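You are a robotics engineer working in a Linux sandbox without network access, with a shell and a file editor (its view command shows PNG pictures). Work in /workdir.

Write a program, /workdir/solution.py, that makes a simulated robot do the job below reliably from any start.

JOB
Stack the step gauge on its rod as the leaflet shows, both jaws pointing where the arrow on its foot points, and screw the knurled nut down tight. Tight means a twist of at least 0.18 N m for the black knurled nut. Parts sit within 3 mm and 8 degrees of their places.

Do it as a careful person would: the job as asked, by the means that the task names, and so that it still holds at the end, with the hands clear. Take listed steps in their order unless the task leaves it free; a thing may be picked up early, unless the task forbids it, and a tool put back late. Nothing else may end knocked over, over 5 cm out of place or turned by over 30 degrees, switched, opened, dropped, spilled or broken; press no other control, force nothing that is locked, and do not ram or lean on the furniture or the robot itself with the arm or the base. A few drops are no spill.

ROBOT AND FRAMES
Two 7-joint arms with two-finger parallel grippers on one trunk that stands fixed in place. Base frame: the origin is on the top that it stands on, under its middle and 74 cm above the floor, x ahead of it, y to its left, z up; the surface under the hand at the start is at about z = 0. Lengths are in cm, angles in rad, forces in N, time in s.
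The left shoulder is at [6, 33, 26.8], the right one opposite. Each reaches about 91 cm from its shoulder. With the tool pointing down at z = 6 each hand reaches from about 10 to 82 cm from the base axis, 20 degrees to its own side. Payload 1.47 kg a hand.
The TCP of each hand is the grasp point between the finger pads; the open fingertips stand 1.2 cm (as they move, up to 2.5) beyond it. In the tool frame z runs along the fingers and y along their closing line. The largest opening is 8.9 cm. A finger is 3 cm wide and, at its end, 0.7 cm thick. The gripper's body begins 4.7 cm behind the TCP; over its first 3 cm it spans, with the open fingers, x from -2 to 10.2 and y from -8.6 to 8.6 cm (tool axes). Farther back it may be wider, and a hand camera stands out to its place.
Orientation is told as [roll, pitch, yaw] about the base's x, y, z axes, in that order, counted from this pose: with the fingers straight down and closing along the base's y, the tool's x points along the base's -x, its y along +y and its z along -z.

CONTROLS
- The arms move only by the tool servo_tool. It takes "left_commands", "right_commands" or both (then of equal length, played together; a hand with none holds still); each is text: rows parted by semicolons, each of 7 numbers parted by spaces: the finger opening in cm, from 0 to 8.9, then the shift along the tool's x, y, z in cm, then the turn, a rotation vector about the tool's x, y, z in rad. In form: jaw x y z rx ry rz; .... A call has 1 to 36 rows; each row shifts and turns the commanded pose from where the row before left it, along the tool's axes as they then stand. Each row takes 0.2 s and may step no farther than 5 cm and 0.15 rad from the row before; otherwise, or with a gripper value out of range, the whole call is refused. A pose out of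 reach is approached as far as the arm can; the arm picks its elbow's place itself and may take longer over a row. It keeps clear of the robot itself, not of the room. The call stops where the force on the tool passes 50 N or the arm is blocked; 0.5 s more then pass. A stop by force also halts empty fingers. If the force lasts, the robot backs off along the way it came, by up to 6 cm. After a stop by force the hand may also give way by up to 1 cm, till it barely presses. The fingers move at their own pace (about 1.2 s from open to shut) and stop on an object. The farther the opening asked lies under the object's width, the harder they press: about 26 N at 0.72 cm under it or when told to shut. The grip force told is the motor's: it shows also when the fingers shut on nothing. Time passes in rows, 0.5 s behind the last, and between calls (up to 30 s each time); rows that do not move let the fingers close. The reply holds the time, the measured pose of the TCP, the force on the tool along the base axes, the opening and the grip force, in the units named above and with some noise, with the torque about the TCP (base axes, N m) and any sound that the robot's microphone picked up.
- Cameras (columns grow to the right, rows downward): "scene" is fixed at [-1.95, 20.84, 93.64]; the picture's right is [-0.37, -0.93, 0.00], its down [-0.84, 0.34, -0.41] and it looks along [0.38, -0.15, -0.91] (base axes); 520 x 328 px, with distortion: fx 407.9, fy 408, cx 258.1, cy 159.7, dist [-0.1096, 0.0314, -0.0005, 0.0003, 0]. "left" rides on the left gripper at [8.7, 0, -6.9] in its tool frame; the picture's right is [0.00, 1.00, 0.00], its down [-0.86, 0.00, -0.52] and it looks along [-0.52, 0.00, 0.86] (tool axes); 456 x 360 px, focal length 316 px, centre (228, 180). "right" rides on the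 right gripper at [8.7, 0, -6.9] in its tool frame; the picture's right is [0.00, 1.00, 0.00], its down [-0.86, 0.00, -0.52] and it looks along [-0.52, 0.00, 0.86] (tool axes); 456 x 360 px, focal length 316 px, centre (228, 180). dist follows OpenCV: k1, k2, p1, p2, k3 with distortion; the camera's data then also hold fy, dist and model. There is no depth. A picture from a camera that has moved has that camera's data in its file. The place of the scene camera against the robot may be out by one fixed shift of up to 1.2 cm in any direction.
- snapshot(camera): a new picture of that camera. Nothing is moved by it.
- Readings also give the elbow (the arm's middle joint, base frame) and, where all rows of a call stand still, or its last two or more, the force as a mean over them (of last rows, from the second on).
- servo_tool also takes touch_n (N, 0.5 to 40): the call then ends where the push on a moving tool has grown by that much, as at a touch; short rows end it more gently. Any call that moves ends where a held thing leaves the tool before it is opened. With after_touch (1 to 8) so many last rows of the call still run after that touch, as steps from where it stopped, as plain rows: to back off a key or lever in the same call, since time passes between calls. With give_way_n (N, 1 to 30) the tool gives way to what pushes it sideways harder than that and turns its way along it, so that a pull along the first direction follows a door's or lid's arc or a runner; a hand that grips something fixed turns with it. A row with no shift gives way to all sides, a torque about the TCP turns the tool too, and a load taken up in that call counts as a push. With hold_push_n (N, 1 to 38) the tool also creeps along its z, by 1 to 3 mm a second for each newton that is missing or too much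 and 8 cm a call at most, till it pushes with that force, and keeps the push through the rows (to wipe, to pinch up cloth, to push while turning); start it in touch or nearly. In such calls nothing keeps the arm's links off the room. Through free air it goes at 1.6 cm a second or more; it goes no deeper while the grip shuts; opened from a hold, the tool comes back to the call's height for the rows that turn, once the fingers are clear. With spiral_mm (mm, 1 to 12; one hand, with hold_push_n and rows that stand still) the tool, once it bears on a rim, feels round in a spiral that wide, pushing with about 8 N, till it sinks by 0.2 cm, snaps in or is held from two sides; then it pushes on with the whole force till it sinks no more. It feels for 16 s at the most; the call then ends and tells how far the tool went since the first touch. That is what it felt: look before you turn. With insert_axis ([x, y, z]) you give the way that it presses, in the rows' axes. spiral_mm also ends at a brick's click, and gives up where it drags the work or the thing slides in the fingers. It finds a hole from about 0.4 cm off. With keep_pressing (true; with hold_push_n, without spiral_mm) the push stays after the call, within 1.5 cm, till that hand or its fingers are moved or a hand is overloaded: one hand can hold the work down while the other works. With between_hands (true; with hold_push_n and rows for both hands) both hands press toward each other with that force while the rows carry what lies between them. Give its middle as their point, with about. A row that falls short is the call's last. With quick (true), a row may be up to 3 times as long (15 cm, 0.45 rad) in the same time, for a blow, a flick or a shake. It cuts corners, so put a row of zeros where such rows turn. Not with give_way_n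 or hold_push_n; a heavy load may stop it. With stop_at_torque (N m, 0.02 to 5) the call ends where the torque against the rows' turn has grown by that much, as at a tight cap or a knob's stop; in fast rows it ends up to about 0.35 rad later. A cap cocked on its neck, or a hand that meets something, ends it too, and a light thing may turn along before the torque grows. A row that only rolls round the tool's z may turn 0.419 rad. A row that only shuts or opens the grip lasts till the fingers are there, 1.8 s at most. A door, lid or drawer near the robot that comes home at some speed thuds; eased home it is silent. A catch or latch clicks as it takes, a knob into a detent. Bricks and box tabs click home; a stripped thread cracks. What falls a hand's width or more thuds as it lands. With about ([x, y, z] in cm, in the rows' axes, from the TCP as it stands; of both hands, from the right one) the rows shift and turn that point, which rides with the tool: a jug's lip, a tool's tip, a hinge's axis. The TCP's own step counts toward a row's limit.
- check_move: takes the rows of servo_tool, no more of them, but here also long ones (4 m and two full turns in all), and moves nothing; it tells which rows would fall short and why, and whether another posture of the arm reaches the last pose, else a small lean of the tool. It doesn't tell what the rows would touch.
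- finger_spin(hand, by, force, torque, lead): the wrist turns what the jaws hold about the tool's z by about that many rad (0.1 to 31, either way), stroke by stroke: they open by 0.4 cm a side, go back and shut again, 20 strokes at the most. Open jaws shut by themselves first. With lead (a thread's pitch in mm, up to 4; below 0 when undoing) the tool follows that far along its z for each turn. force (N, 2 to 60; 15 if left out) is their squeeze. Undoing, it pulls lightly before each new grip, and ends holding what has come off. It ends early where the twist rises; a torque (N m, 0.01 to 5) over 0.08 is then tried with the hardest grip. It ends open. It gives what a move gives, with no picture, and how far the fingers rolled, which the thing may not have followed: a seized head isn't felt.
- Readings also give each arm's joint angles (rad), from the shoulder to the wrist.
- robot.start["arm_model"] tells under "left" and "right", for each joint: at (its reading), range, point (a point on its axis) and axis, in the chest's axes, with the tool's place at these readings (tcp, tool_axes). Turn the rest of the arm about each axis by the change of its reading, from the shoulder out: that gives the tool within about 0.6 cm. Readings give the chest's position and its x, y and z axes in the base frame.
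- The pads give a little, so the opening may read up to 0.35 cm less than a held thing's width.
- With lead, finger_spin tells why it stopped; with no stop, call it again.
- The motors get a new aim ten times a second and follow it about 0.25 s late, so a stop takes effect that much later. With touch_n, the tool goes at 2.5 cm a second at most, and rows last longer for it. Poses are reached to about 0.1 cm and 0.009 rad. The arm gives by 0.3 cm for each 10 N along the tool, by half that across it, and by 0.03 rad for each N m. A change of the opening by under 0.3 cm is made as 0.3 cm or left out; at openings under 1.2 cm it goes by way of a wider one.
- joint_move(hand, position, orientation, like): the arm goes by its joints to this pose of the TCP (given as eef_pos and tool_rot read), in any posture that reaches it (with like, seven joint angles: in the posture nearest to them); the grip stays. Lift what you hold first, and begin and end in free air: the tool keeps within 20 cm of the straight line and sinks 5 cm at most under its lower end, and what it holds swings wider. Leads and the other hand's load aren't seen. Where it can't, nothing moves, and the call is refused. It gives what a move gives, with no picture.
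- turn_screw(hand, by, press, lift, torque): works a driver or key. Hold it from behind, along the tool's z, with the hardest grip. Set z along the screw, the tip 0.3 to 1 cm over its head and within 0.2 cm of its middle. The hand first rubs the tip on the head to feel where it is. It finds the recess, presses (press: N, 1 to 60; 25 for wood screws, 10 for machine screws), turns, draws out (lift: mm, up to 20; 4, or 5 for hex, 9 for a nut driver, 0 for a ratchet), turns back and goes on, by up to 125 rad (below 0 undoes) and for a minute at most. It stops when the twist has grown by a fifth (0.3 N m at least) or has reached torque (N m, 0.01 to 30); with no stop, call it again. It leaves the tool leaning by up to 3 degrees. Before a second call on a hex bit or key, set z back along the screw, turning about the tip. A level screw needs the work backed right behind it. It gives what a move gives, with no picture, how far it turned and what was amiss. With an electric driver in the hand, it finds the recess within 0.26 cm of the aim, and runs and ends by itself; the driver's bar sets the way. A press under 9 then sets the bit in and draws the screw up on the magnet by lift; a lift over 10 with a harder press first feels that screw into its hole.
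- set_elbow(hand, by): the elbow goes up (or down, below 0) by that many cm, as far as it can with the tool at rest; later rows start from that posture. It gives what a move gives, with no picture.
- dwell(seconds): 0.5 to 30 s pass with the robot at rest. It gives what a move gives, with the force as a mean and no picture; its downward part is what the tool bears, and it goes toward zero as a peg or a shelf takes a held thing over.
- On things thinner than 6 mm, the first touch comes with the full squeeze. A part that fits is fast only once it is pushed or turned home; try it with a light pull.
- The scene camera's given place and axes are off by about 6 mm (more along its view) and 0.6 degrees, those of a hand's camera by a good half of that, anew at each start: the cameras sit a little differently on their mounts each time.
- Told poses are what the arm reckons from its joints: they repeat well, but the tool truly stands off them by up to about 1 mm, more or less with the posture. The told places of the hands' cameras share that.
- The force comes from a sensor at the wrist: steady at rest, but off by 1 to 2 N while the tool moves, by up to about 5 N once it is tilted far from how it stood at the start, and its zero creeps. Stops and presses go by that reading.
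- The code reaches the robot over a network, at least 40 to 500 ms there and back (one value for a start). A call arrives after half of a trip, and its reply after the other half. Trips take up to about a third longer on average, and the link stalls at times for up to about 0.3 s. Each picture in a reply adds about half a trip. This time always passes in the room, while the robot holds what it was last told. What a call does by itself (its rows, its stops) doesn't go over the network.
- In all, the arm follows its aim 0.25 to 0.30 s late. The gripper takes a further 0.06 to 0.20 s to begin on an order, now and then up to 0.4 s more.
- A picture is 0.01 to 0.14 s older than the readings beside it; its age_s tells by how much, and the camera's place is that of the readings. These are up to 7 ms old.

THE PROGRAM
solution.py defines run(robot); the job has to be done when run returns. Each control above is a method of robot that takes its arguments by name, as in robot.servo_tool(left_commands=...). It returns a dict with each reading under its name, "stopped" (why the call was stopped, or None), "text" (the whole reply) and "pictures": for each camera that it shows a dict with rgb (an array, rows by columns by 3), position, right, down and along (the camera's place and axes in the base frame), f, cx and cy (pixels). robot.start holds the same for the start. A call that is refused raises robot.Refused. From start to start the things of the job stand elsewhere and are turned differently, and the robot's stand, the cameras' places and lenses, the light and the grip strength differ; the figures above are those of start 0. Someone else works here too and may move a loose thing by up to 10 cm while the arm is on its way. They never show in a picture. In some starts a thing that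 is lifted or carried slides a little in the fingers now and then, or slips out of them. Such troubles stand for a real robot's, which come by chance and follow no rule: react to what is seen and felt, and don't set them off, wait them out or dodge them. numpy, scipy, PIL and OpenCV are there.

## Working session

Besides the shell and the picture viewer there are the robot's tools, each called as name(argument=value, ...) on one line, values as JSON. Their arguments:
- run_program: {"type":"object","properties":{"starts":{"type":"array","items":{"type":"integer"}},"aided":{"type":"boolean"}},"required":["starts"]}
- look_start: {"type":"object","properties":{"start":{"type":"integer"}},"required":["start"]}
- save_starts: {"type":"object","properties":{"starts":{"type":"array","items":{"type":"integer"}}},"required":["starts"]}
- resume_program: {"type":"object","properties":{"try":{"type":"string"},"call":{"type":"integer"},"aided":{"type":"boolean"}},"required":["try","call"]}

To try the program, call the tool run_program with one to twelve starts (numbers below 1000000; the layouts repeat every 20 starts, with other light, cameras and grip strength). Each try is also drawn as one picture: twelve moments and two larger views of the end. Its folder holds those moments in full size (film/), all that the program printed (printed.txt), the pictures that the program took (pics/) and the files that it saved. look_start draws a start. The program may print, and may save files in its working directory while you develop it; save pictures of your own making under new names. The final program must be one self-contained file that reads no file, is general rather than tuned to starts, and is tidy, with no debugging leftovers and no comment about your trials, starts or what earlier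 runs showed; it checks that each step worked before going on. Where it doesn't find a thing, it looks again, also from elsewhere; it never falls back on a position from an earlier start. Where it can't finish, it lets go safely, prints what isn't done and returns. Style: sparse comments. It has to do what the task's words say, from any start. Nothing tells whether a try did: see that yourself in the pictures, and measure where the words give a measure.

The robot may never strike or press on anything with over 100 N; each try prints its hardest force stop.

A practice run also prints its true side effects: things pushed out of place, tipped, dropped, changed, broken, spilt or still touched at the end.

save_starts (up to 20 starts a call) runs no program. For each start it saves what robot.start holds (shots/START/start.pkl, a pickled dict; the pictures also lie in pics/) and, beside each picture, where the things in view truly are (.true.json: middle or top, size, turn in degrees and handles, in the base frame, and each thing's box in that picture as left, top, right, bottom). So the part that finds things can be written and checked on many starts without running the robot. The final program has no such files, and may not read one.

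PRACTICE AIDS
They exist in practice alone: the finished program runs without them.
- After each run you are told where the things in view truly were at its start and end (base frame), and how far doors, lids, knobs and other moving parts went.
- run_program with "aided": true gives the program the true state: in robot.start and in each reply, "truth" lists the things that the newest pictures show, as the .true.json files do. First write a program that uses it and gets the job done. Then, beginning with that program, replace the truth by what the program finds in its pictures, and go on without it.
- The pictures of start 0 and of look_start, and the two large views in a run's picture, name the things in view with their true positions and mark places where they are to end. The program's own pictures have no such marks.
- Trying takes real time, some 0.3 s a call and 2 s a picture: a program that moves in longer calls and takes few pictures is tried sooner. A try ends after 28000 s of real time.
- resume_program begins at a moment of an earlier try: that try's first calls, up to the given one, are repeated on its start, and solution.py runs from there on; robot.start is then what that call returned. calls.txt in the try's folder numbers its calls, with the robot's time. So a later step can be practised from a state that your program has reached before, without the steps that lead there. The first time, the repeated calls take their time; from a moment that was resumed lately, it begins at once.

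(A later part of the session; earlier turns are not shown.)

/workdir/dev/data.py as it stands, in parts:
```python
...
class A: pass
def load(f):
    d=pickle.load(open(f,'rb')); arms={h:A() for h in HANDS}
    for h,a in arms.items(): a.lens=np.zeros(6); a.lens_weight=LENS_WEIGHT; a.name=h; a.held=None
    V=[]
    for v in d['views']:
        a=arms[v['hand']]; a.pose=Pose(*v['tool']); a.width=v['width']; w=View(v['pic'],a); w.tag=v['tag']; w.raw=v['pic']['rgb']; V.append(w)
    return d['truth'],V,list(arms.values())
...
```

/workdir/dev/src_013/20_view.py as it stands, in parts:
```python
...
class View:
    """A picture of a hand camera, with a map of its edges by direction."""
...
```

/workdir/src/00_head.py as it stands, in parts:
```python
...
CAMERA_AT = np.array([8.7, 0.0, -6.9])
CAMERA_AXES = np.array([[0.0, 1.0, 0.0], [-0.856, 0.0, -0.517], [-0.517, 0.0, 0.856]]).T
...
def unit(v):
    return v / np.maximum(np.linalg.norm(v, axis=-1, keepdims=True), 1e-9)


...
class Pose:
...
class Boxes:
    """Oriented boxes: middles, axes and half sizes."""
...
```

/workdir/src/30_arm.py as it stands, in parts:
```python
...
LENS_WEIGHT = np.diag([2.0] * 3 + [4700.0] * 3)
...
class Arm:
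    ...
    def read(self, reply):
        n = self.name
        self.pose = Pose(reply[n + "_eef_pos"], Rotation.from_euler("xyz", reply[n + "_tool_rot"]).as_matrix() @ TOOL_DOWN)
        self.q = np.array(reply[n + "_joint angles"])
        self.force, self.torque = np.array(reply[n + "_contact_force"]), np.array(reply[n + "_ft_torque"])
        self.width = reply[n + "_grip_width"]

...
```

```bash
cd /workdir && cat src/50_job.py
```

```text
# The job

UNSEEN = Boxes.spanning([12, 70, -60, 60, 0, 16], [42, 80, -50, 50, 0, 27], [57, 99, -90, 90, 0, 90])
SQUEEZE = 0.8
ROD_TIP = ROD_TOP - 0.15
THREAD_START = 0.6
TIGHT = 0.27
ON_PLATE = table_grid((-4.5, -1.5, 1.5, 4.5), (-2.8, 0, 2.8), PLATE_TOP)
SEARCH = sorted((np.array([0.32 * (i + j % 2 / 2), 0.28 * j, 0]) for i in range(-3, 4) for j in range(-2, 3)),
                key=lambda s: np.hypot(s[0], 1.5 * s[1]))[:17]


def ways_of(shifts, turns=()):
    return np.array([[*s, 0, 0, 0] for s in shifts] + [[0, 0, 0, *t] for t in turns], float).T


def nearest_likeness(part, R):
    """The rotation nearest to R that leaves the part looking the same."""
    S = max(part.symmetries, key=lambda S: np.trace(S.T @ R))
    return S @ turn(Z * turn_of(S.T @ R) * (part.form == "round"))


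def misplacement(thing, pose):
    """How far a part is from pose, and by what angle."""
    R = pose.R.T @ thing.pose.R
    return np.linalg.norm(thing.pose.p - pose.p), np.linalg.norm(turn_of(nearest_likeness(thing.kind, R).T @ R))


class Scene:
    """What is known of the table, and the looking that tells it."""

    def __init__(self, robot):
        self.rig = Rig(robot, lambda: solids(self.things()) if self.fixtures else UNSEEN)
        self.foot, self.foot_views, self.fixtures, self.loose, self.stacked, self.stale = None, [], [], [], 0, True

    def seat(self, index):
        below = sum(part.height for part in STACK[:index])
        return self.foot.pose @ Pose([0, 0, STACK_BASE + below + STACK[index].height / 2])

    def stack(self):
        return [Thing(STACK[i], self.seat(i)) for i in range(self.stacked)]

    def things(self, but=None):
        return [t for t in self.fixtures + self.stack() + self.loose if t is not but]

    def arms_for(self, point):
        return sorted(self.rig.arms, key=lambda arm: -arm.side * point[1])

    def round_about(self, point, turns, elevation, distance):
        arms = self.arms_for(point)
        azimuth = heading(point - arms[0].points[0])
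        views = (self.rig.look(arms, point, azimuth + arms[0].side * k, rad(elevation), distance) for k in turns)
        return list(filter(None, views))

    def foot_pictures(self, arm):
        point, azimuth = self.foot.pose.p + 8 * Z, heading(self.foot.pose.R[:, 1])
        return list(filter(None, (self.rig.look([arm], point, azimuth + k, rad(52), 24) for k in (-0.8, 0.8))))

    def find_fixtures(self):
        views = []
        for x, azimuth in ((34, 0.0), (30, 0.7), (38, -0.7)):
            views += filter(None, (self.rig.look([arm], np.array([x, arm.side * 16, 0]), azimuth * arm.side, rad(78), 52)
                                   for arm in self.rig.arms[::-1]))
            if len({view.arm for view in views}) < 2:
                continue
            foot = find_fixture(FOOT, views, np.arange(12, 48), np.arange(-26, 27), rad(np.arange(0, 360, 6)))
            leaflet = find_fixture(LEAFLET, views, np.arange(32, 58), np.arange(-28, 29), rad(np.arange(-110, -69, 2)))
            boards = find_boards(views, [foot, leaflet])
            _log('fixtures', [round(t.score, 1) for t in (foot, leaflet, *boards)])  #D
            if foot.score > 8 and leaflet.score > 20 and min(b.score for b in boards) > 0.6:
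                self.foot, self.fixtures = foot, [foot, *boards, leaflet, Thing(BENCH, Pose(leaflet.pose(9.65 * Y)))]
                return views
        raise Missing("the foot, the leaflet and the boards were not all found")

    def survey(self, everywhere=False):
        """Finds the foot, the boards, the leaflet and the parts that are still to be stacked, and checks the cameras."""
        arms = self.rig.arms
        for arm in arms:
            arm.lens, arm.lens_weight = np.zeros(6), LENS_WEIGHT
        self.loose, self.foot_views, feet = [], [], []
        views = self.find_fixtures()
        boards, cover = self.fixtures[1:3], hiders(self.stack())
        for arm, board in zip(self.arms_for(boards[0].pose.p), boards):
            views += self.round_about(board.pose.p + Z, (-0.8, 0.8, 2.35, -2.35), 66, 34)
            close = self.foot_pictures(arm)
            self.foot_views += close
            feet += [settled(self.foot, close, cover)] if close else []
        feet = [t.pose for t in feet if t.share > max(t.share for t in feet) - 0.25]
        if feet:
            self.foot.pose = Pose(np.mean([t.p for t in feet], 0), feet[0].R)
        for point in table_grid((20, 40), (42, 14, -14, -42), 1) if everywhere else ():
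            views += self.round_about(point, (-0.8, 0.8), 66, 36)
        fit([self.foot, *boards], views + self.foot_views, (10, 8, 6, 4, 3, 2, 2), cover, arms)
        share = evidence(self.foot, self.foot_views or views, hiders(self.stack()))[1]
        _log('foot share %.2f' % share)  #D
        if share < 0.5:
            raise Missing("the foot was not seen clearly")
        wanted = STACK[self.stacked + any(arm.held for arm in arms):]
        self.loose = find_parts(wanted, views, self.things(), self.foot.pose(ON_PLATE) if everywhere else ())
        fit([self.foot, *boards, *self.loose], views + self.foot_views, (2, 1.5), hiders(self.stack()), arms)
        self.stale = False
        _log('lens', [a.lens[:3] for a in self.rig.arms]); _cmp('survey', self.foot); _world(self)  #D
        for t in self.loose: _cmp('survey', t)  #D

    def locate(self, part):
        """The loose part of this kind that lies flattest; it is searched for if none is known."""
        for search in (None, False, True):
            if search is not None:
                self.survey(everywhere=search)
            known = [t for t in self.loose if t.kind is part]
            if known:
                return min(known, key=lambda t: t.tilt)
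        raise Lost(f"the {part.name} was not found")

    def inspect(self, thing):
        """Looks at a loose part closely from two sides, corrects its pose and returns the pictures."""
        others, spot = self.things(thing), np.array([*thing.middle[:2], BOARD_TOP])
        arms, cover, views = self.arms_for(spot), hiders(others), []
        points, easy = thing.pose(thing.kind.edges[:, :3]), heading(spot - arms[0].points[0]) + arms[0].side * 1.57

        def badness(azimuth):
            eye = viewing_pose(spot, azimuth, rad(60), 17)(CAMERA_AT)
            return cover.hide(eye, points).mean() + 0.06 * abs(abs(azimuth - easy) - 0.8)

        for azimuth in sorted(easy + np.arange(-3, 5) * np.pi / 4, key=badness):
            if len(views) < 2 and all(np.cos(heading(v.eye.R[:, 2]) - azimuth) < 0.5 for v in views):
                views += filter(None, [self.rig.look(arms, spot, azimuth, rad(60), 17, cover)])
        if not views:
            raise Trouble(f"no camera gets near the {thing.kind.name}")
        rivals = {t.kind for t in self.loose if (t.kind is JAW) == (thing.kind is JAW)}
        options = read_spot(spot, rivals, views, others, 7)
        best = max(options.pop(thing.kind), refined(thing, views, others), key=lambda t: t.score)
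        _cmp('inspect', best, len(views), {k.name[:5]: round(t.score, 1) for k, t in options.items()})  #D
        if best.score < max([2.0] + [t.score - 1.5 for t in options.values()]) or best.share < 0.42:
            raise Missing(f"the {thing.kind.name} is not where it was")
        if best.ways is FLAT:
            fit([best], views, (2, 1.5), cover, list({v.arm for v in views}))
        thing.pose = best.pose
        return views

    def fit_held(self, arm, view, grasp, ways, reaches=(8, 6, 4, 3, 2, 1.5)):
        cover, thing = hiders(self.things()), Thing(arm.held, arm.pose @ grasp, ways)
        fit([thing], [view], reaches, cover)
        thing.score, thing.share = evidence(thing, [view], cover)
        return thing

    def see_held(self, arm, resting=False):
        """Takes a picture and measures from it how the part sits in the fingers.

        While it rests, it can only be off sideways; once lifted, it can have slid and swung between the pads."""
        arm.feel_held()
        view, tool = self.rig.picture(arm), arm.pose
        view.held, pivot = Boxes(), Pose((fingertip(arm.span) - 0.5) * Z)
        along_pads = np.cross(tool.R[:, 1], Z)
        best = self.fit_held(arm, view, arm.grasp, ways_of([unit(along_pads), tool.R[:, 1]]), *([] if resting else [(2, 1.5)]))
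        starts = itertools.product((0, 0.4, 0.8), (0, 0.17, -0.17, 0.35, -0.35)) if best.share < 0.65 else [(0, 0)]
        free = max((self.fit_held(arm, view, (pivot @ Pose(R=turn(swing * Y)) @ pivot.inverse() @ arm.grasp).shifted(-slide * tool.R[2]),
                                  ways_of(tool.R.T, [tool.R[:, 1]])) for slide, swing in starts), key=lambda t: t.score)
        _cmp('held prior', Thing(arm.held, tool @ arm.grasp), frame=tool.R)  #D
        for thing in (best, free): _cmp('held fit', thing, 'rot %.1f' % np.degrees(turn_of(thing.pose.R @ (tool @ arm.grasp).R.T) @ tool.R[:, 1]), frame=tool.R)  #D
        before = best.pose if resting else tool @ arm.grasp
        shift, sight = free.pose.p - before.p, unit(before.p - view.eye.p)
        slid = (abs(shift @ sight) > 0.6 or abs(shift @ np.cross(sight, tool.R[:, 1])) > 0.15
                or np.linalg.norm(turn_of(free.pose.R @ before.R.T)) > 0.05)
        if slid and free.score > best.score - (-0.5 if resting else 0.5) and free.share > 0.5:
            before = free.pose
            _log('SLID')  #D
        elif best.share < 0.45:
            before = tool @ arm.grasp
        seen = tool.inverse() @ before
        arm.grasp = seen.shifted(Y * (arm.grasp.p[1] - seen.p[1]))
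        view.held = arm.held.solid.at(before)
        return view

    def see_foot(self, view):
        """Corrects the foot's place by a new picture."""
        cover = hiders(self.stack())
        now = settled(self.foot, [view], cover)
        _cmp('foot1', now, now.share, frame=view.tool.R)  #D
        if now.share < 0.55 or np.linalg.norm(now.pose(np.eye(3) * 3) - self.foot.pose(np.eye(3) * 3), axis=1).max() > 0.7:
            raise Missing("the foot is not where it was")
        self.foot_views = self.foot_views[:4] + [view]
        fit([self.foot], self.foot_views, (3, 2, 1.5), cover)
        _cmp('foot', self.foot, frame=view.tool.R)  #D

    def sits(self, index, views, ways=FLAT, above=0.0):
        """Whether the pictures show a part of the stack in its place."""
        seat, stack = self.seat(index).shifted(above * Z), self.stack()
        thing, cover = Thing(STACK[index], seat, ways), hiders([self.foot] + stack[:index] + stack[index + 1:])
        fit([thing], views, (5, 4, 3, 2, 1.5), cover)
        (shift, angle), share = misplacement(thing, seat), evidence(thing, views, cover)[1]
        _log('sits', STACK[index].name, '%.2f %.1f share %.2f' % (shift, np.degrees(angle), share), thing.pose.p - seat.p)  #D
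        return share > 0.4 and shift < 0.3 and angle < rad(5)


class Job:
    """Handles the parts."""

    def __init__(self, robot):
        self.scene = Scene(robot)
        self.rig = self.scene.rig

    def open_wide(self, arm):
        room = self.rig.obstacles()
        fitting = [w for w in (8.9, 7, 5) if clearance(hand_boxes(w), arm.pose.p, arm.pose.R, room)[0] > 0.6]
        self.rig.grip(arm, max(fitting + [arm.opening]))

    def close_on(self, arm, tool, width, name):
        """Lowers the open hand to tool and shuts it on a part of that width; else takes it back."""
        rig, above, opening = self.rig, arm.aim, arm.opening
        if not rig.slide(arm, tool, 0.4, touch_n=4) and np.linalg.norm(arm.pose.p - tool.p) > 0.25:
            rig.slide(arm, above)
            raise Missing(f"the fingers met something on the way to the {name}")
        rig.grip(arm, width - SQUEEZE)
        if not arm.opening + 0.25 < arm.width < width + 0.3:
            rig.grip(arm, opening)
            rig.slide(arm, above)
            raise Missing(f"the fingers missed the {name}")

    def pick(self, thing, views, grip, target):
        rig, arm, others = self.rig, target.arm, self.scene.things(thing)
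        room = solids(others)
        extra = max([RELEASE] + [e for e in (1.3, 1.9) if way_out_gap(hand_boxes(grip.span, e), target.tool, room) > 0.4])
        rig.grip(arm, grip.span + extra)
        rig.travel(arm, target.tool.shifted(target.rise), target.q)
        view = rig.picture(arm)
        again = refined(thing, views + [view], others)
        _cmp('hover', again, evidence(again, [view], hiders(others)))  #D
        if evidence(again, [view], hiders(others))[1] < 0.3:
            raise Missing(f"the {thing.kind.name} is not where it was")
        tool = again.pose @ Pose(R=nearest_likeness(thing.kind, again.pose.R.T @ thing.pose.R)) @ Pose(grip.p, grip.R)
        rig.slide(arm, tool.shifted(target.rise))
        self.close_on(arm, tool, grip.width, thing.kind.name)
        self.scene.loose.remove(thing)
        arm.held, arm.span = thing.kind, float(grip.width)
        arm.grasp = Pose(grip.p, grip.R).inverse().shifted((tool.p - arm.pose.p) @ arm.pose.R * [1, 0, 1])
        self.scene.see_held(arm, resting=True)
        rig.slide(arm, tool.shifted(target.rise), 1.0)

    def release(self, arm, above):
        self.rig.grip(arm, arm.span + RELEASE)
        arm.held = None
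        self.rig.slide(arm, above, 1.2)

    def lay(self, arm, tool):
        """Sets the held part down by touch, with the tool at about this pose."""
        rig, part, fixtures = self.rig, arm.held, self.scene.fixtures
        self.scene.see_held(arm)
        low = tool.shifted(Z * (1.0 - clearance(arm.boxes(), tool.p, tool.R, Boxes(), 99)[0]
                                + ground(fixtures, (tool @ arm.grasp).p)))
        if rig.slide(arm, low, 0.5, touch_n=4):
            rig.slide(arm, low.shifted(-2.0 * Z), 0.07, touch_n=2.5)
        arm.feel_held()
        pose = arm.pose @ arm.grasp
        middle = pose(part.middle)
        self.scene.loose.append(Thing(part, standing(part, laid_flat(part, pose.R), middle, ground(fixtures, middle))))
        self.release(arm, arm.aim.shifted(PICK_RISE * Z))
        self.open_wide(arm)

    def mount(self, arm, tool):
        """Threads the held part on the rod and lowers it to its seat, with the tool turned about as given."""
        rig, scene, part, index = self.rig, self.scene, arm.held, self.scene.stacked
        spin = Pose(R=nearest_likeness(part, scene.seat(index).R.T @ tool.R @ arm.grasp.R))
        stop = THREAD_START * (part is NUT)
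        tip = ROD_TIP + part.height / 2 - scene.seat(index).p[2] - stop

        def tool_at(height):
            return (scene.seat(index) @ spin @ arm.grasp.inverse()).shifted((height + stop) * Z)

        for height in (1.2, 0.7):
            scene.see_foot(scene.see_held(arm))
            if clearance(hand_boxes(arm.span, RELEASE), tool_at(0).p, tool_at(0).R, rig.obstacles())[0] < -0.1:
                raise Trouble(f"the {part.name} has slid in the fingers")
            rig.slide(arm, tool_at(tip + height), 0.5, touch_n=4)
        probe = Probe(rig, arm, tool_at, 3.2 if part is JAW else 4.5)
        try:
            probe.find_bore(tip)
            probe.run_down()
            _log('seated %.2f' % probe.reached, probe.shift); _probe(rig, arm, scene)  #D
            if abs(probe.reached) > 0.5:
                raise Trouble(f"the {part.name} stops {probe.reached:.1f} cm off its seat")
        except Slipped:
            _log('NOTE slipped at the rod')  #D
            pass
        above = tool_at(tip + ROD_RISE)
        self.release(arm, above)
        if not scene.sits(index, [rig.picture(arm)], above=stop):
            _log('NOTE regrip')  #D
            self.close_on(arm, tool_at(0), arm.span, part.name)
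            self.release(arm, above)
        scene.stacked += 1
        self.open_wide(arm)

    def planner(self, part, worst_lie, but=None):
        return Planner(self.rig, part, self.scene.things(but), self.scene.seat(self.scene.stacked), worst_lie)

    def fetch(self, part, worst_lie, offered):
        thing = self.scene.locate(part)
        views = self.scene.inspect(thing)
        for grip, target in self.planner(part, worst_lie, thing).picks(thing, offered):
            try:
                _log('pick', part.name, target.arm.name, 'lean %.0f' % np.degrees(pitch(target.tool.R)), grip.p, grip.width, grip.span)  #D
                self.pick(thing, views, grip, target)
                return target.arm
            except Unreachable:
                continue
        offered.clear()
        raise Trouble(f"no grip on the {part.name} was found")

    def carry(self, arm, worst_lie, may_mount):
        self.scene.see_held(arm)
        for target in self.planner(arm.held, worst_lie).places(arm, may_mount):
            try:
                _log('place', target.mounts, 'lean %.0f' % np.degrees(pitch(target.tool.R)), target.tool.p)  #D
                self.rig.travel(arm, target.tool.shifted(target.rise), target.q)
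                return target
            except Unreachable:
                continue
        raise Trouble(f"no place for the {arm.held.name} was found")

    def back_off(self):
        """Lifts a hand that is down at the rod or at the table, and opens a hand that has lost its part."""
        foot = self.scene.foot
        for arm in self.rig.arms:
            height = ROD_TOP + 7 if foot and np.linalg.norm((arm.pose.p - foot.pose.p)[:2]) < 5 else 10
            if arm.pose.p[2] < height:
                self.rig.slide(arm, Pose([*arm.aim.p[:2], height], arm.aim.R), 0.5)
            if not arm.holding:
                arm.held = None
                self.open_wide(arm)

    def add(self, part):
        """Brings the next part onto the rod, by way of a free place where it has to be turned or gripped anew."""
        worst_lie, offered, misfits, last = 2, set(), 0, "it could not be turned upright"
        for _ in range(14):
            try:
                if self.scene.stale:
                    self.scene.survey()
                arm = next((a for a in self.rig.arms if a.held), None) or self.fetch(part, worst_lie, offered)
                target = self.carry(arm, worst_lie, misfits < 2)
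                if target.mounts:
                    misfits += 1
                    return self.mount(arm, target.tool)
                self.lay(arm, target.tool)
                worst_lie, misfits = round(self.scene.loose[-1].tilt / (np.pi / 2)) - 1, 0
                offered.clear()
            except Trouble as trouble:
                _log('TROUBLE', trouble)  #D
                self.back_off()
                if isinstance(trouble, Lost):
                    raise
                last, empty = trouble, not any(a.held for a in self.rig.arms)
                self.scene.stale |= empty or isinstance(trouble, Missing)
                if empty:
                    worst_lie, misfits = 2, 0
        raise Trouble(f"the {part.name} could not be stacked: {last}")

    def over_nut(self, width):
        """Brings an open hand upright over the nut, with room for its wrist to roll both ways."""
        top = self.scene.seat(len(STACK) - 1).p + (fingertip(width) - 0.5) * Z
        options = []
        for arm, yaw in itertools.product(self.rig.arms, np.arange(12) * np.pi / 6):
            tool = Pose(top, turn(Z * yaw) @ TOOL_DOWN)
            q = self.rig.posture(arm, tool, hand_boxes(width, 1.5), 5 * Z, 2.0)
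            if q is not None:
                room = self.rig.elbow_room(arm, q, hand_boxes(width), self.rig.obstacles(), self.rig.rest(self.rig.other(arm))[1])
                options.append((abs(q[6] + 1.2) + 0.05 * np.linalg.norm(top - arm.points[0]) - 0.3 * room, arm, tool, q))
        for _, arm, tool, q in sorted(options, key=lambda option: option[0]):
            try:
                self.rig.grip(arm, width + 1.2)
                self.rig.travel(arm, tool.shifted(5 * Z), q)
                self.scene.see_foot(self.rig.picture(arm))
                return arm, Pose([*self.scene.foot.pose.p[:2], top[2]], tool.R)
            except Unreachable:
                continue
        raise Trouble("no hand gets over the nut")

    def screw(self):
        """Turns the nut down till it takes the torque, setting the hand true again after each call."""
        rig, width = self.rig, 2 * NUT.outline[0, 0]
        arm, tool = self.over_nut(width)
        self.close_on(arm, tool, width, NUT.name)
        for _ in range(12):
            rig.grip(arm, width + 1.2)
            rig.slide(arm, Pose(tool.p, turn(Z * (heading(arm.pose.R[:, 1]) - np.pi / 2)) @ TOOL_DOWN))
            stopped = rig.call("finger_spin", hand=arm.name, by=7.5, force=15, torque=TIGHT, lead=1.0)["stopped"]
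            arm.aim = arm.pose
            if stopped:
                break
        rig.grip(arm, width + 1.2)
        rig.slide(arm, arm.aim.shifted(6 * Z))
        self.open_wide(arm)
        if "torque asked" not in (stopped or ""):
            raise Trouble(f"the nut is not tight: {stopped or 'it keeps turning'}")

    def tighten(self):
        for tries_left in (2, 1, 0):
            try:
                if self.scene.stale:
                    self.scene.survey()
                return self.screw()
            except Trouble as trouble:
                _log('TROUBLE', trouble)  #D
                self.back_off()
                self.scene.stale |= isinstance(trouble, Missing)
                if not tries_left:
                    raise

    def check(self):
        views = self.scene.foot_pictures(self.scene.arms_for(self.scene.foot.pose.p)[0])
        fit([self.scene.foot], views, (6, 4, 3, 2), hiders(self.scene.stack()))
        doubtful = [part.name for i, part in enumerate(STACK) if not self.scene.sits(i, views, ways_of([X, Y, Z], [Z]))]
        if doubtful:
            raise Trouble("not seen to sit right: " + ", ".join(doubtful))

    def leave(self):
        """Sets down what a hand still holds and takes both hands away."""
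        self.back_off()
        for arm in sorted(self.rig.arms, key=lambda arm: not arm.held):
            with contextlib.suppress(Trouble):
                if arm.held:
                    self.lay(arm, self.carry(arm, 2, False).tool)
            with contextlib.suppress(Trouble):
                if arm.held:
                    self.lay(arm, arm.aim)
            with contextlib.suppress(Trouble):
                self.rig.park(arm)


class Probe:
    """Feels the held part down the rod. Heights count from where it should stop; tool_at gives the tool's pose for them."""

    def __init__(self, rig, arm, tool_at, push):
        self.rig, self.arm, self.tool_at, self.push = rig, arm, tool_at, push
        self.shift, self.zero = np.zeros(3), rig.press(arm, arm.aim)

    @property
    def reached(self):
        return self.arm.pose.p[2] - self.tool_at(0).p[2]

    def force_at(self, height):
        force = self.rig.press(self.arm, self.tool_at(height).shifted(self.shift)) - self.zero
        self.arm.feel_held()
        return force

    def feel_down(self, height, lowest, patience=5):
        """Sinks in small steps, giving way sideways; tells whether it got to lowest or was borne before."""
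        level, stalled = np.inf, 0
        for _ in range(60):
            force = self.force_at(height)
            _log('  feel %.2f %.2f' % (height, self.reached), force, self.shift)  #D
            side, loaded = force * [1, 1, 0], force[2] > 1.6
            level, stalled = (level, stalled + 1) if loaded and self.reached > level - 0.05 else (self.reached, 0)
            if self.reached < lowest or stalled >= patience:
                break
            if np.linalg.norm(side) > 0.5:
                self.shift = self.shift + side / 70 + 0.02 * unit(side) * loaded
            height -= np.clip((self.push - force[2]) / 33, -0.1, 0.14)
        return self.reached < lowest

    def find_bore(self, tip):
        ahead = turn(Z * (heading(self.arm.aim.R[:, 1]) + np.pi / 2))
        height = tip + 0.4
        for offset in SEARCH:
            self.force_at(height)
            self.shift = ahead @ offset
            _log('search', offset)  #D
            if self.feel_down(height, max(tip - 1.0, 0.5)):
                return
            height = max(height - 0.1, self.reached + 0.2)
        raise Trouble(f"the bore of the {self.arm.held.name} was not found")

    def run_down(self):
        while self.reached > 0.7:
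            height = max(0.5, self.reached - 2.5)
            free = self.rig.slide(self.arm, self.tool_at(height).shifted(self.shift), 0.4, touch_n=2 * self.push)
            _log('down %.1f' % height, free, self.arm.force - self.zero, self.shift)  #D
            self.shift = self.shift + (self.arm.force - self.zero) * [1, 1, 0] / 70
            if not free and not self.feel_down(self.reached, self.reached - 0.6):
                return
        self.feel_down(self.reached - 0.1, -0.6, 2)


def run(robot):
    robot = Spy(robot)  #D
    job = Job(robot)
    try:
        for arm in job.rig.arms:
            job.rig.slide(arm, Pose([34, arm.pose.p[1], 38], arm.pose.R), 3)
        for part in STACK:
            job.add(part)
        job.tighten()
        job.check()
    except (Trouble, robot.Refused) as trouble:
        left = [part.name for part in STACK[job.scene.stacked:]]
        print("Not done:", trouble, *(["- still to be stacked:", ", ".join(left)] if left else []))
        _log('NOTE', trouble)  #D
    job.leave()
    _log('END', job.scene.stacked, _tm.process_time())  #D
```

```bash
cd /workdir && cat dev/rp.py dev/spy.py dev/load.py dev/build.py dev/sm.py dev/ov.py dev/t_lens.py dev/t_close.py; ls runs | tail -30; ls shots | head -30; ls runs/014_start203 runs/014_start203/pics | head -40
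```

```text
exec(open('/workdir/dev/data.py').read())
import json,os
KN={k.name:k for k in (FOOT,BOARD,LEAFLET,BENCH,*STACK)}
class Run:
    def __init__(s,name):
        s.d=glob.glob('/workdir/runs/'+name+'*')[0]; s.log=open(s.d+'/log.txt').read()
        s.ns=[int(m) for m in re.findall(r'#(\d+) snapshot',s.log)]
        s.fs=[f for f in sorted(glob.glob(s.d+'/pics/*.png'),key=lambda f:int(f.split('/')[-1].split('_')[0])) if not f.split('/')[-1].startswith('000')]
        w=pickle.load(open(s.d+'/world.pkl','rb')) if os.path.exists(s.d+'/world.pkl') else dict(things=[],start=None)
        s.start=w['start']; s.things=[Thing(KN[n],Pose(p,R)) for n,p,R in w['things']]; s.meta={}
        if os.path.exists(s.d+'/views.pkl'):
            f=open(s.d+'/views.pkl','rb')
            try:
                while 1: m=pickle.load(f); s.meta[m['n']]=m
            except EOFError: pass
        s.arms={h:A() for h in HANDS}
        for h,a in s.arms.items(): a.name=h; a.lens=np.zeros(6); a.lens_weight=LENS_WEIGHT
    def world(s,n): return [Thing(KN[k],Pose(p,R)) for k,p,R in s.meta[n]['things']]
    def view(s,n):
        f=s.fs[s.ns.index(n)]; j=json.load(open(f[:-3]+'json')); j['rgb']=cv2.imread(f)[...,::-1].copy()
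        a=s.arms['left' if 'left' in f.split('/')[-1] else 'right']; m=s.meta.get(n)
        if m:
            a.pose=Pose(*m['tool']); a.width=m['width']; a.lens=m['lens']; a.held=m['held'] and KN[m['held']]; a.span=m['span']; a.grasp=m['grasp'] and Pose(*m['grasp'])
        else:
            a.pose=Pose(j['position'],np.array([j[k] for k in ('right','down','along')]).T)@Pose(CAMERA_AT,CAMERA_AXES).inverse(); a.width=8.87; a.held=None
        v=View(j,a); v.raw=j['rgb']; v.n=n
        v.truth=json.load(open(f[:-3]+'true.json'))['things'] if os.path.exists(f[:-3]+'true.json') else m and m['truth']
        return v
class R_:
    class Refused(Exception): pass
def sim(run,n):
    """a Job at snapshot n whose moves are only computed"""
    r=R_(); r.start=run.start; job=Job(r); sc=job.scene; rig=job.rig; m=run.meta[n]; W=run.world(n)
    sc.fixtures=W[:5]; sc.foot=W[0]; sc.stacked=m['done']; sc.loose=W[5+m['done']:]; sc.stale=False
    for a,q in zip(rig.arms,m['q']): a.q=q; a.pose=a.aim=a.forward(q)[0]
    def jump(arm,goal,q): arm.pose=arm.aim=goal; arm.q=q; rig.parked.discard(arm)
    rig.jump=jump; rig.picture=lambda a:1
    return job,sc,rig
def last_snap(run,n): return max(k for k in run.meta if k<=n)
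def _log(*a): pass
_cmp=lambda *a,**k:None
import pickle as _pk, time as _tm, builtins as _bi, traceback as _tb
_logf=open('log.txt','w',buffering=1)
def _log(*a): _bi.print(*a,file=_logf)
np.set_printoptions(precision=2,suppress=True,linewidth=220,legacy='1.25')
_S={}
class Spy:
    def __init__(s,r): s.r=r; s.n=0; s.Refused=r.Refused; s.start=r.start; s.last=r.start; s.truth=r.start.get('truth'); _S['spy']=s
    def __getattr__(s,name):
        f=getattr(s.r,name)
        def g(**k):
            h=k.get('hand') or k.get('camera') or ('left' if 'left_commands' in k else 'right' if 'right_commands' in k else _S.get('h','right')); _S['h']=h
            try: r=f(**k)
            except s.r.Refused as e:
                _log('  REFUSED',name,h,e,{a:np.round(b,3).tolist() for a,b in k.items() if a in('position','like')},'from',s.last[h+'_joint angles']); raise
            s.n+=1
            if name=='snapshot': _log('  #%d snapshot %s'%(s.n,h))
            elif 'time_s' in r:
                s.last=r
                _log('  #%d %.0fs %s %s'%(s.n,r['time_s'],name[:5],h[0]),r[h+'_eef_pos'],r[h+'_tool_rot'],'F',r[h+'_contact_force'],'T',r[h+'_ft_torque'],'w',r[h+'_grip_width'],r[h+'_grasp_force'],r['stopped'] or '',
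                     {a:b for a,b in r.items() if not a.startswith(('left_','right_','chest','left joints','right joints')) and a not in('time_s','stopped','text','pictures','truth')} or '',
                     ('dq %.2f'%np.abs(np.array(k['like'])-r[h+'_joint angles']).max()) if 'like' in k else '')
            if r.get('truth'):
                names={t['name'] for t in r['truth']}
                s.truth=[t for t in (s.truth or []) if t['name'] not in names or ('jaw' in t['name'] and sum('jaw' in u['name'] for u in r['truth'])<2 and all(np.linalg.norm(np.subtract(t['centre'],u['centre']))>.05 for u in r['truth']))]+r['truth']
            return r
        return g
def _truth(kind,p):
    w={'30':'tall','20':'white','15':'short','10':'carbide'}.get(kind.name[:2],kind.name)
    c=[t for t in (_S['spy'].truth or []) if w in t['name']]
    return min(c,key=lambda t:np.linalg.norm(p-t['centre'])) if c else None
def _cmp(tag,t,*more,frame=np.eye(3)):
    p=t.pose([0,0,7.3]) if t.kind is FOOT else t.middle
    g=_truth(t.kind,p)
    if g is None: return _log(tag,t.kind.name[:7],p,'t%.0f'%np.degrees(t.tilt) if t.kind is not FOOT else '','score %.1f %.2f'%(t.score,t.share),*more)
    _log(tag,t.kind.name[:7],'err',(p-g['centre'])@frame,('t%.1f/%.1f'%(np.degrees(t.tilt),g['tilt'])) if t.kind is not FOOT else 'yaw %.2f t%.1f'%((np.degrees(heading(t.pose.R[:,0]))-g['yaw']+180)%360-180,g['tilt']),'score %.1f %.2f'%(t.score,t.share),*more)
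_vi=View.__init__
_vf=open('views.pkl','wb')
def _vi2(s,p,a):
    _vi(s,p,a); j=_S['job']
    _pk.dump(dict(n=_S['spy'].n,tool=(a.pose.p,a.pose.R),q=[b.q for b in j.rig.arms],width=a.width,lens=a.lens,held=a.held and a.held.name,span=a.span,grasp=a.grasp and (a.grasp.p,a.grasp.R),done=j.stacked,truth=_S['spy'].truth,things=[(t.kind.name,t.pose.p,t.pose.R) for t in j.things()]),_vf); _vf.flush()
_ji=Scene.__init__
def _ji2(s,r): _S['job']=s; _ji(s,r)
Scene.__init__=_ji2
View.__init__=_vi2
def _probe(rig,arm,job):
    _S['spy'].truth and rig.picture(arm)
    g=_truth(arm.held,arm.pose.p); f=_truth(FOOT,arm.pose.p)
    if g: _log('probe F',arm.force,'T',arm.torque,'part-foot',np.subtract(g['centre'],f['centre'])-[0,0,-7.3]-job.foot.pose.R@(arm.held.middle),'tilt',g['tilt'],'foot',f['centre'],f['yaw'],f['tilt'])
def _world(job):
    st={k:v for k,v in _S['spy'].start.items() if k not in('pictures',)}
    if not _S.get('w'): _pk.dump(dict(start=st,things=[(t.kind.name,t.pose.p,t.pose.R) for t in job.things()]),open('world.pkl','wb'))
    _S['w']=1
import glob,pickle,time,sys,re
sys.path.insert(0,'/workdir/dev')
for f in sorted(glob.glob('/workdir/src/*.py')): exec(compile(open(f).read(),f,'exec'))
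np.set_printoptions(precision=2,suppress=True,linewidth=200)
from sheet import sheet
import glob,sys,re
final='final' in sys.argv
s=''.join(open(f).read() for f in sorted(glob.glob('/workdir/src/*.py')))
if final: s=''.join(l for l in s.splitlines(True) if not l.rstrip().endswith('#D'))
else: s+='\n'+open('/workdir/dev/spy.py').read()+''.join('\n'+open(f).read() for f in sys.argv[1:])
compile(s,'solution.py','exec'); open('/workdir/solution.py','w').write(s); print(len(s.splitlines()),'lines')
import sys,glob,re
for pat in sys.argv[1:]:
  for d in sorted(glob.glob('/workdir/runs/'+pat+'*')):
    try: L=open(d+'/log.txt').read().splitlines()
    except Exception: continue
    out=[]; n=0
    for l in L:
        m=re.match(r'  #(\d+)',l)
        if m: n=int(m[1])
        t=None
        if l.startswith('pick'):
            m=re.match(r'pick (\S+).* (left|right) lean (\S+)',l); t='| %s%s%d'%(m[1],m[2][0].upper(),float(m[3]))
        elif l.startswith('place'): t='M' if 'True' in l else 'L'+l.split()[3]
        elif l.startswith('TROUBLE'): t='!#%d[%s]'%(n,l[8:60].replace('the ',''))
        elif l.startswith('SLID'): t='SLID#%d'%n
        elif l.startswith('search') : t='s'
        elif l.startswith('seated'):
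            v=[float(x) for x in re.findall(r'-?\d+\.\d*',l)]; t='(%.2f %.2f)'%(v[0],(v[1]**2+v[2]**2)**.5) if abs(v[0])>.15 or (v[1]**2+v[2]**2)**.5>.25 else 'ok'
        elif l.startswith('  REFUSED'): t='R'
        elif l.startswith('lens'): t='SURVEY'
        elif l.startswith(('END','NUT','NOTE')): t=l[:60]
        if t:
            if out and out[-1][0]==t: out[-1][1]+=1
            else: out.append([t,1])
    s=' '.join(t+('x%d'%k if k>1 else '') for t,k in out).replace(' M s ok','.').replace(' M s ',' M ')
    print(d.split('/')[-1][4:].replace('start',''),s if len(s)<900 else s[:600]+' ... '+s[-250:])
# ov.py RUN:call[:radius] ... overlays the model of that moment on snapshots
exec(open('/workdir/dev/rp.py').read())
ims=[]
for a in sys.argv[1:]:
    name,n,*rr=a.split(':'); r=Run(name); n=last_snap(r,int(n)); v=r.view(n); W=r.world(n); held=[]
    if v.arm.held: held=[Thing(v.arm.held,v.tool@v.arm.grasp)]; v.held=Boxes()
    v.raw=np.uint8(255*(v.raw/255)**.75)
    im=draw(v,[t for t in W if t.kind not in(BENCH,LEAFLET)]+held,Boxes(),sc=2)
    k=int(rr[0])*2 if rr else 0
    im=cv2.resize(im[max(0,360-k-60):360+k-60,456-k:456+k],(480,480)) if k else cv2.resize(im,(608,480),interpolation=cv2.INTER_AREA)
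    ims.append(cv2.putText(im,'%s #%d %s'%(name[-3:],n,v.arm.name[0]),(5,20),0,.6,(0,0,255),2))
sheet(ims,3,'/workdir/v/a.png',1)
exec(open('/workdir/dev/t_one.py').read())
for f in FILES[int(sys.argv[1])::2]:
    T,V,th=scene(f); _,_,P=world(f[-12:-9]); arms=list({v.arm.name:v.arm for v in V}.values())
    old=[a.lens for a in arms]
    for a in arms: a.lens=np.zeros(6); a.lens_weight=LENS_WEIGHT
    S=[v for v in V if v.tag in('over','side','foot')]
    fit(th[:3],S,(10,8,6,4,3,2,2),lenses=arms); l1=[a.lens for a in arms]
    W=[v for v in V if v.tag in('over','side')]
    P=[refined(p,best_views(W,p.middle,th) or W,th+[q for q in P if q is not p]) for p in P]
    fit(th[:3]+P,S,(2,1.5),lenses=arms)
    E={a.name:[] for a in arms}
    for p in P:
        c=[(i,t) for i,t in enumerate(T) if kind_of(t) is p.kind]
        if not c: continue
        i,t=min(c,key=lambda c:np.linalg.norm(p.middle-c[1]['centre'])); C=[v for v in V if v.tag=='part%d'%i]
        if len(C)<2: continue
        cov=hiders(th+[q for q in P if q is not p]); c=Thing(p.kind,p.pose,FREE); fit([c],C,(10,7,5,3,2,1.5),cov); s,sh=evidence(c,C,cov)
        if sh>.65: E[C[0].arm.name].append(c.middle-t['centre'])
    for a,o,l in zip(arms,old,l1): print(f[-12:-9],a.name[0],o[:3],a.lens[:3],np.degrees(a.lens[3:]),'sd',np.sqrt(np.diag(np.linalg.inv(a.lens_weight)))[:3],'z err',np.array(E[a.name]).reshape(-1,3)[:,2])
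exec(open('/workdir/dev/t_one.py').read())
for f in FILES[int(sys.argv[1])::2]:
    T,V,th=scene(f); _,_,P=world(f[-12:-9])
    for p in P:
        c=[(i,t) for i,t in enumerate(T) if kind_of(t) is p.kind]
        if not c: continue
        i,t=min(c,key=lambda c:np.linalg.norm(p.middle-c[1]['centre'])); tt=t['tilt'] if p.kind is NUT else min(t['tilt'],180-t['tilt'])
        C=[v for v in V if v.tag=='part%d'%i]; oth=th+[q for q in P if q is not p]; spot=np.r_[p.middle[:2],1.8]
        if len(C)<2: continue
        t0=time.time(); O=[refined(g,C,oth) for g in guesses(p.kind,spot,C,5)]; dt=time.time()-t0
        o=max(O,key=lambda t:t.score); o3=max(O[:3]+O[5:8],key=lambda t:t.score)
        bad=lambda p:np.linalg.norm(p.middle-t['centre'])>.3 or abs(np.degrees(p.tilt)-tt)>8
        if tt>4 and p.kind in(NUT,COLLAR) or bad(o) or bad(o3) or o.score>o3.score+.5 or o.share<.6: print(f[-12:-9],'%-7s'%p.kind.name[:7],tt,'%3d'%np.degrees(o.tilt),o.middle-t['centre'],'%.1f %.2f'%(o.score,o.share),'BAD'*int(bad(o)),'BAD3'*int(bad(o3)),np.round([g.score for g in O]).astype(int),'%.1fs'%dt)
006_start114
006_start118
007_start0
008_start0
009_start105
009_start115
009_start116
009_start119
010_start115
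011_start105
011_start113
011_start115
011_start116
011_start117
011_start119
012_start113
013_start100
013_start105
013_start113
013_start116
013_start117
013_start119
014_start200
014_start201
014_start202
014_start203
014_start204
014_start206
014_start207
014_start208
0
1
10
11
12
13
14
15
16
17
18
19
2
3
4
5
6
7
8
9
runs/014_start203:
calls.txt
film
film.png
log.txt
pics
printed.txt
solution.py
views.pkl
world.pkl

runs/014_start203/pics:
000_left.json
000_left.png
000_right.json
000_right.png
000_scene.json
000_scene.png
006_right.json
006_right.png
010_left.json
010_left.png
013_left.json
013_left.png
016_left.json
016_left.png
018_left.json
018_left.png
021_left.json
021_left.png
024_left.json
024_left.png
027_left.json
027_left.png
034_right.json
034_right.png
037_right.json
037_right.png
039_right.json
039_right.png
```

```bash
cd /workdir && cat dev/data.py dev/t_one.py; ls shots/3 shots/3/pics; ls runs | wc -l; ls runs | sed 's/.*start//' | sort -n | uniq | tr '\n' ' '; cat shots/3/pics/000_left.json | head -50
```

```text
exec(open('/workdir/dev/load.py').read())
class A: pass
def load(f):
    d=pickle.load(open(f,'rb')); arms={h:A() for h in HANDS}
    for h,a in arms.items(): a.lens=np.zeros(6); a.lens_weight=LENS_WEIGHT; a.name=h; a.held=None
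    V=[]
    for v in d['views']:
        a=arms[v['hand']]; a.pose=Pose(*v['tool']); a.width=v['width']; w=View(v['pic'],a); w.tag=v['tag']; w.raw=v['pic']['rgb']; V.append(w)
    return d['truth'],V,list(arms.values())
def draw(view,things,cover=Boxes(),sc=2,crop=None,r=30):
    im=cv2.resize(view.raw[:,:,::-1],None,fx=sc,fy=sc,interpolation=cv2.INTER_CUBIC)
    for t in things:
        for u in view.visible(t,cover)[1]: cv2.circle(im,tuple(np.round((u+.5)*sc-.5).astype(int)),1,(0,0,255),-1)
    if crop is not None:
        u=(view.project(crop)+.5)*sc; im=cv2.getRectSubPix(im,(2*r*sc,2*r*sc),(float(u[0]),float(u[1])))
    return im[::-1,::-1].copy()
FILES=sorted(glob.glob('/workdir/runs/00[56]*/data.pkl'))
FIX=pickle.load(open('/workdir/dev/fix.pkl','rb')) if glob.glob('/workdir/dev/fix.pkl') else {}
def scene(f):
    T,V,arms=load(f)
    for a,l in zip(arms,FIX[f]['lens']): a.lens=l
    K={k.name:k for k in (FOOT,BOARD,LEAFLET)}
    return T,V,[Thing(K[n],Pose(p,R)) for n,p,R in FIX[f]['things']]
def kind_of(t):
    for w,k in (('tall',TALL),('white',WHITE),('short',SHORT),('carbide',CARBIDE),('jaw',JAW),('collar',COLLAR),('nut',NUT)):
        if w in t['name']: return k
exec(open('/workdir/dev/data.py').read())
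PP={**pickle.load(open('/workdir/dev/parts0.pkl','rb')),**pickle.load(open('/workdir/dev/parts1.pkl','rb'))}
K={k.name:k for k in (FOOT,BOARD,LEAFLET)}
def world(n):
    f=[f for f in FILES if f[-12:-9]==str(n)][0]
    return f,[Thing(K[n],Pose(p,R)) for n,p,R in FIX[f]['things']],[Thing(STACK[i],Pose(p,R)) for i,p,R,_ in PP[f]]
shots/3:
pics
start.pkl

shots/3/pics:
000_left.json
000_left.png
000_left.true.json
000_right.json
000_right.png
000_right.true.json
000_scene.json
000_scene.png
000_scene.true.json
45
0 20 40 100 101 102 103 104 105 106 107 108 109 110 111 112 113 114 115 116 117 118 119 200 201 202 203 204 206 207 208 {"position": [33.93, 18.01, 37.73], "right": [0.0012, 1.0, -0.0002], "down": [0.8559, -0.001, 0.5171], "along": [0.5171, -0.0008, -0.8559], "f": 316.0, "cx": 228.0, "cy": 180.0, "age_s": 0.05}
```

```bash
cd /workdir && export OMP_NUM_THREADS=1 OPENBLAS_NUM_THREADS=1 && cat > dev/t_fing.py <<'E'
exec(open('/workdir/dev/rp.py').read())
fs={}
for f in glob.glob('shots/*/pics/000_[lr]*.png'): fs[(int(f.split('/')[1]),f[-8:-4])]=f
for f in glob.glob('runs/*/pics/000_[lr]*.png'): fs[(int(f.split('/')[1].split('start')[1]),f[-8:-4])]=f
def sview(f):
    j=json.load(open(f[:-3]+'json')); j['rgb']=cv2.imread(f)[...,::-1].copy(); a=A(); a.lens=np.zeros(6); a.lens_weight=LENS_WEIGHT
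    j.update(position=CAMERA_AT,right=unit(CAMERA_AXES[:,0]),down=unit(CAMERA_AXES[:,1]),along=unit(CAMERA_AXES[:,2]))
    a.pose=Pose(); a.width=8.88; a.held=None; v=View(j,a); v.raw=j['rgb']; v.fingers=Boxes(); return v
if __name__=='__main__' and 'show' in sys.argv:
    print(len(fs),{json.load(open(f[:-3]+'json'))['f'] for f in fs.values()})
    ims=[cv2.imread(f).astype(np.float32) for f in fs.values()]
    out=[]
    for k in (0,11,27):
        im=ims[k]; im=np.uint8(255*(im/255)**.55)
        out.append(cv2.resize(np.c_[im[220:,:150].transpose(0,2,1),im[220:,-150:].transpose(0,2,1)].transpose(0,2,1),None,fx=3,fy=3,interpolation=cv2.INTER_CUBIC))
    cv2.imwrite('v/a.png',np.concatenate(out))
E
python3 dev/t_fing.py show
```

```text
100 {316.0}
```

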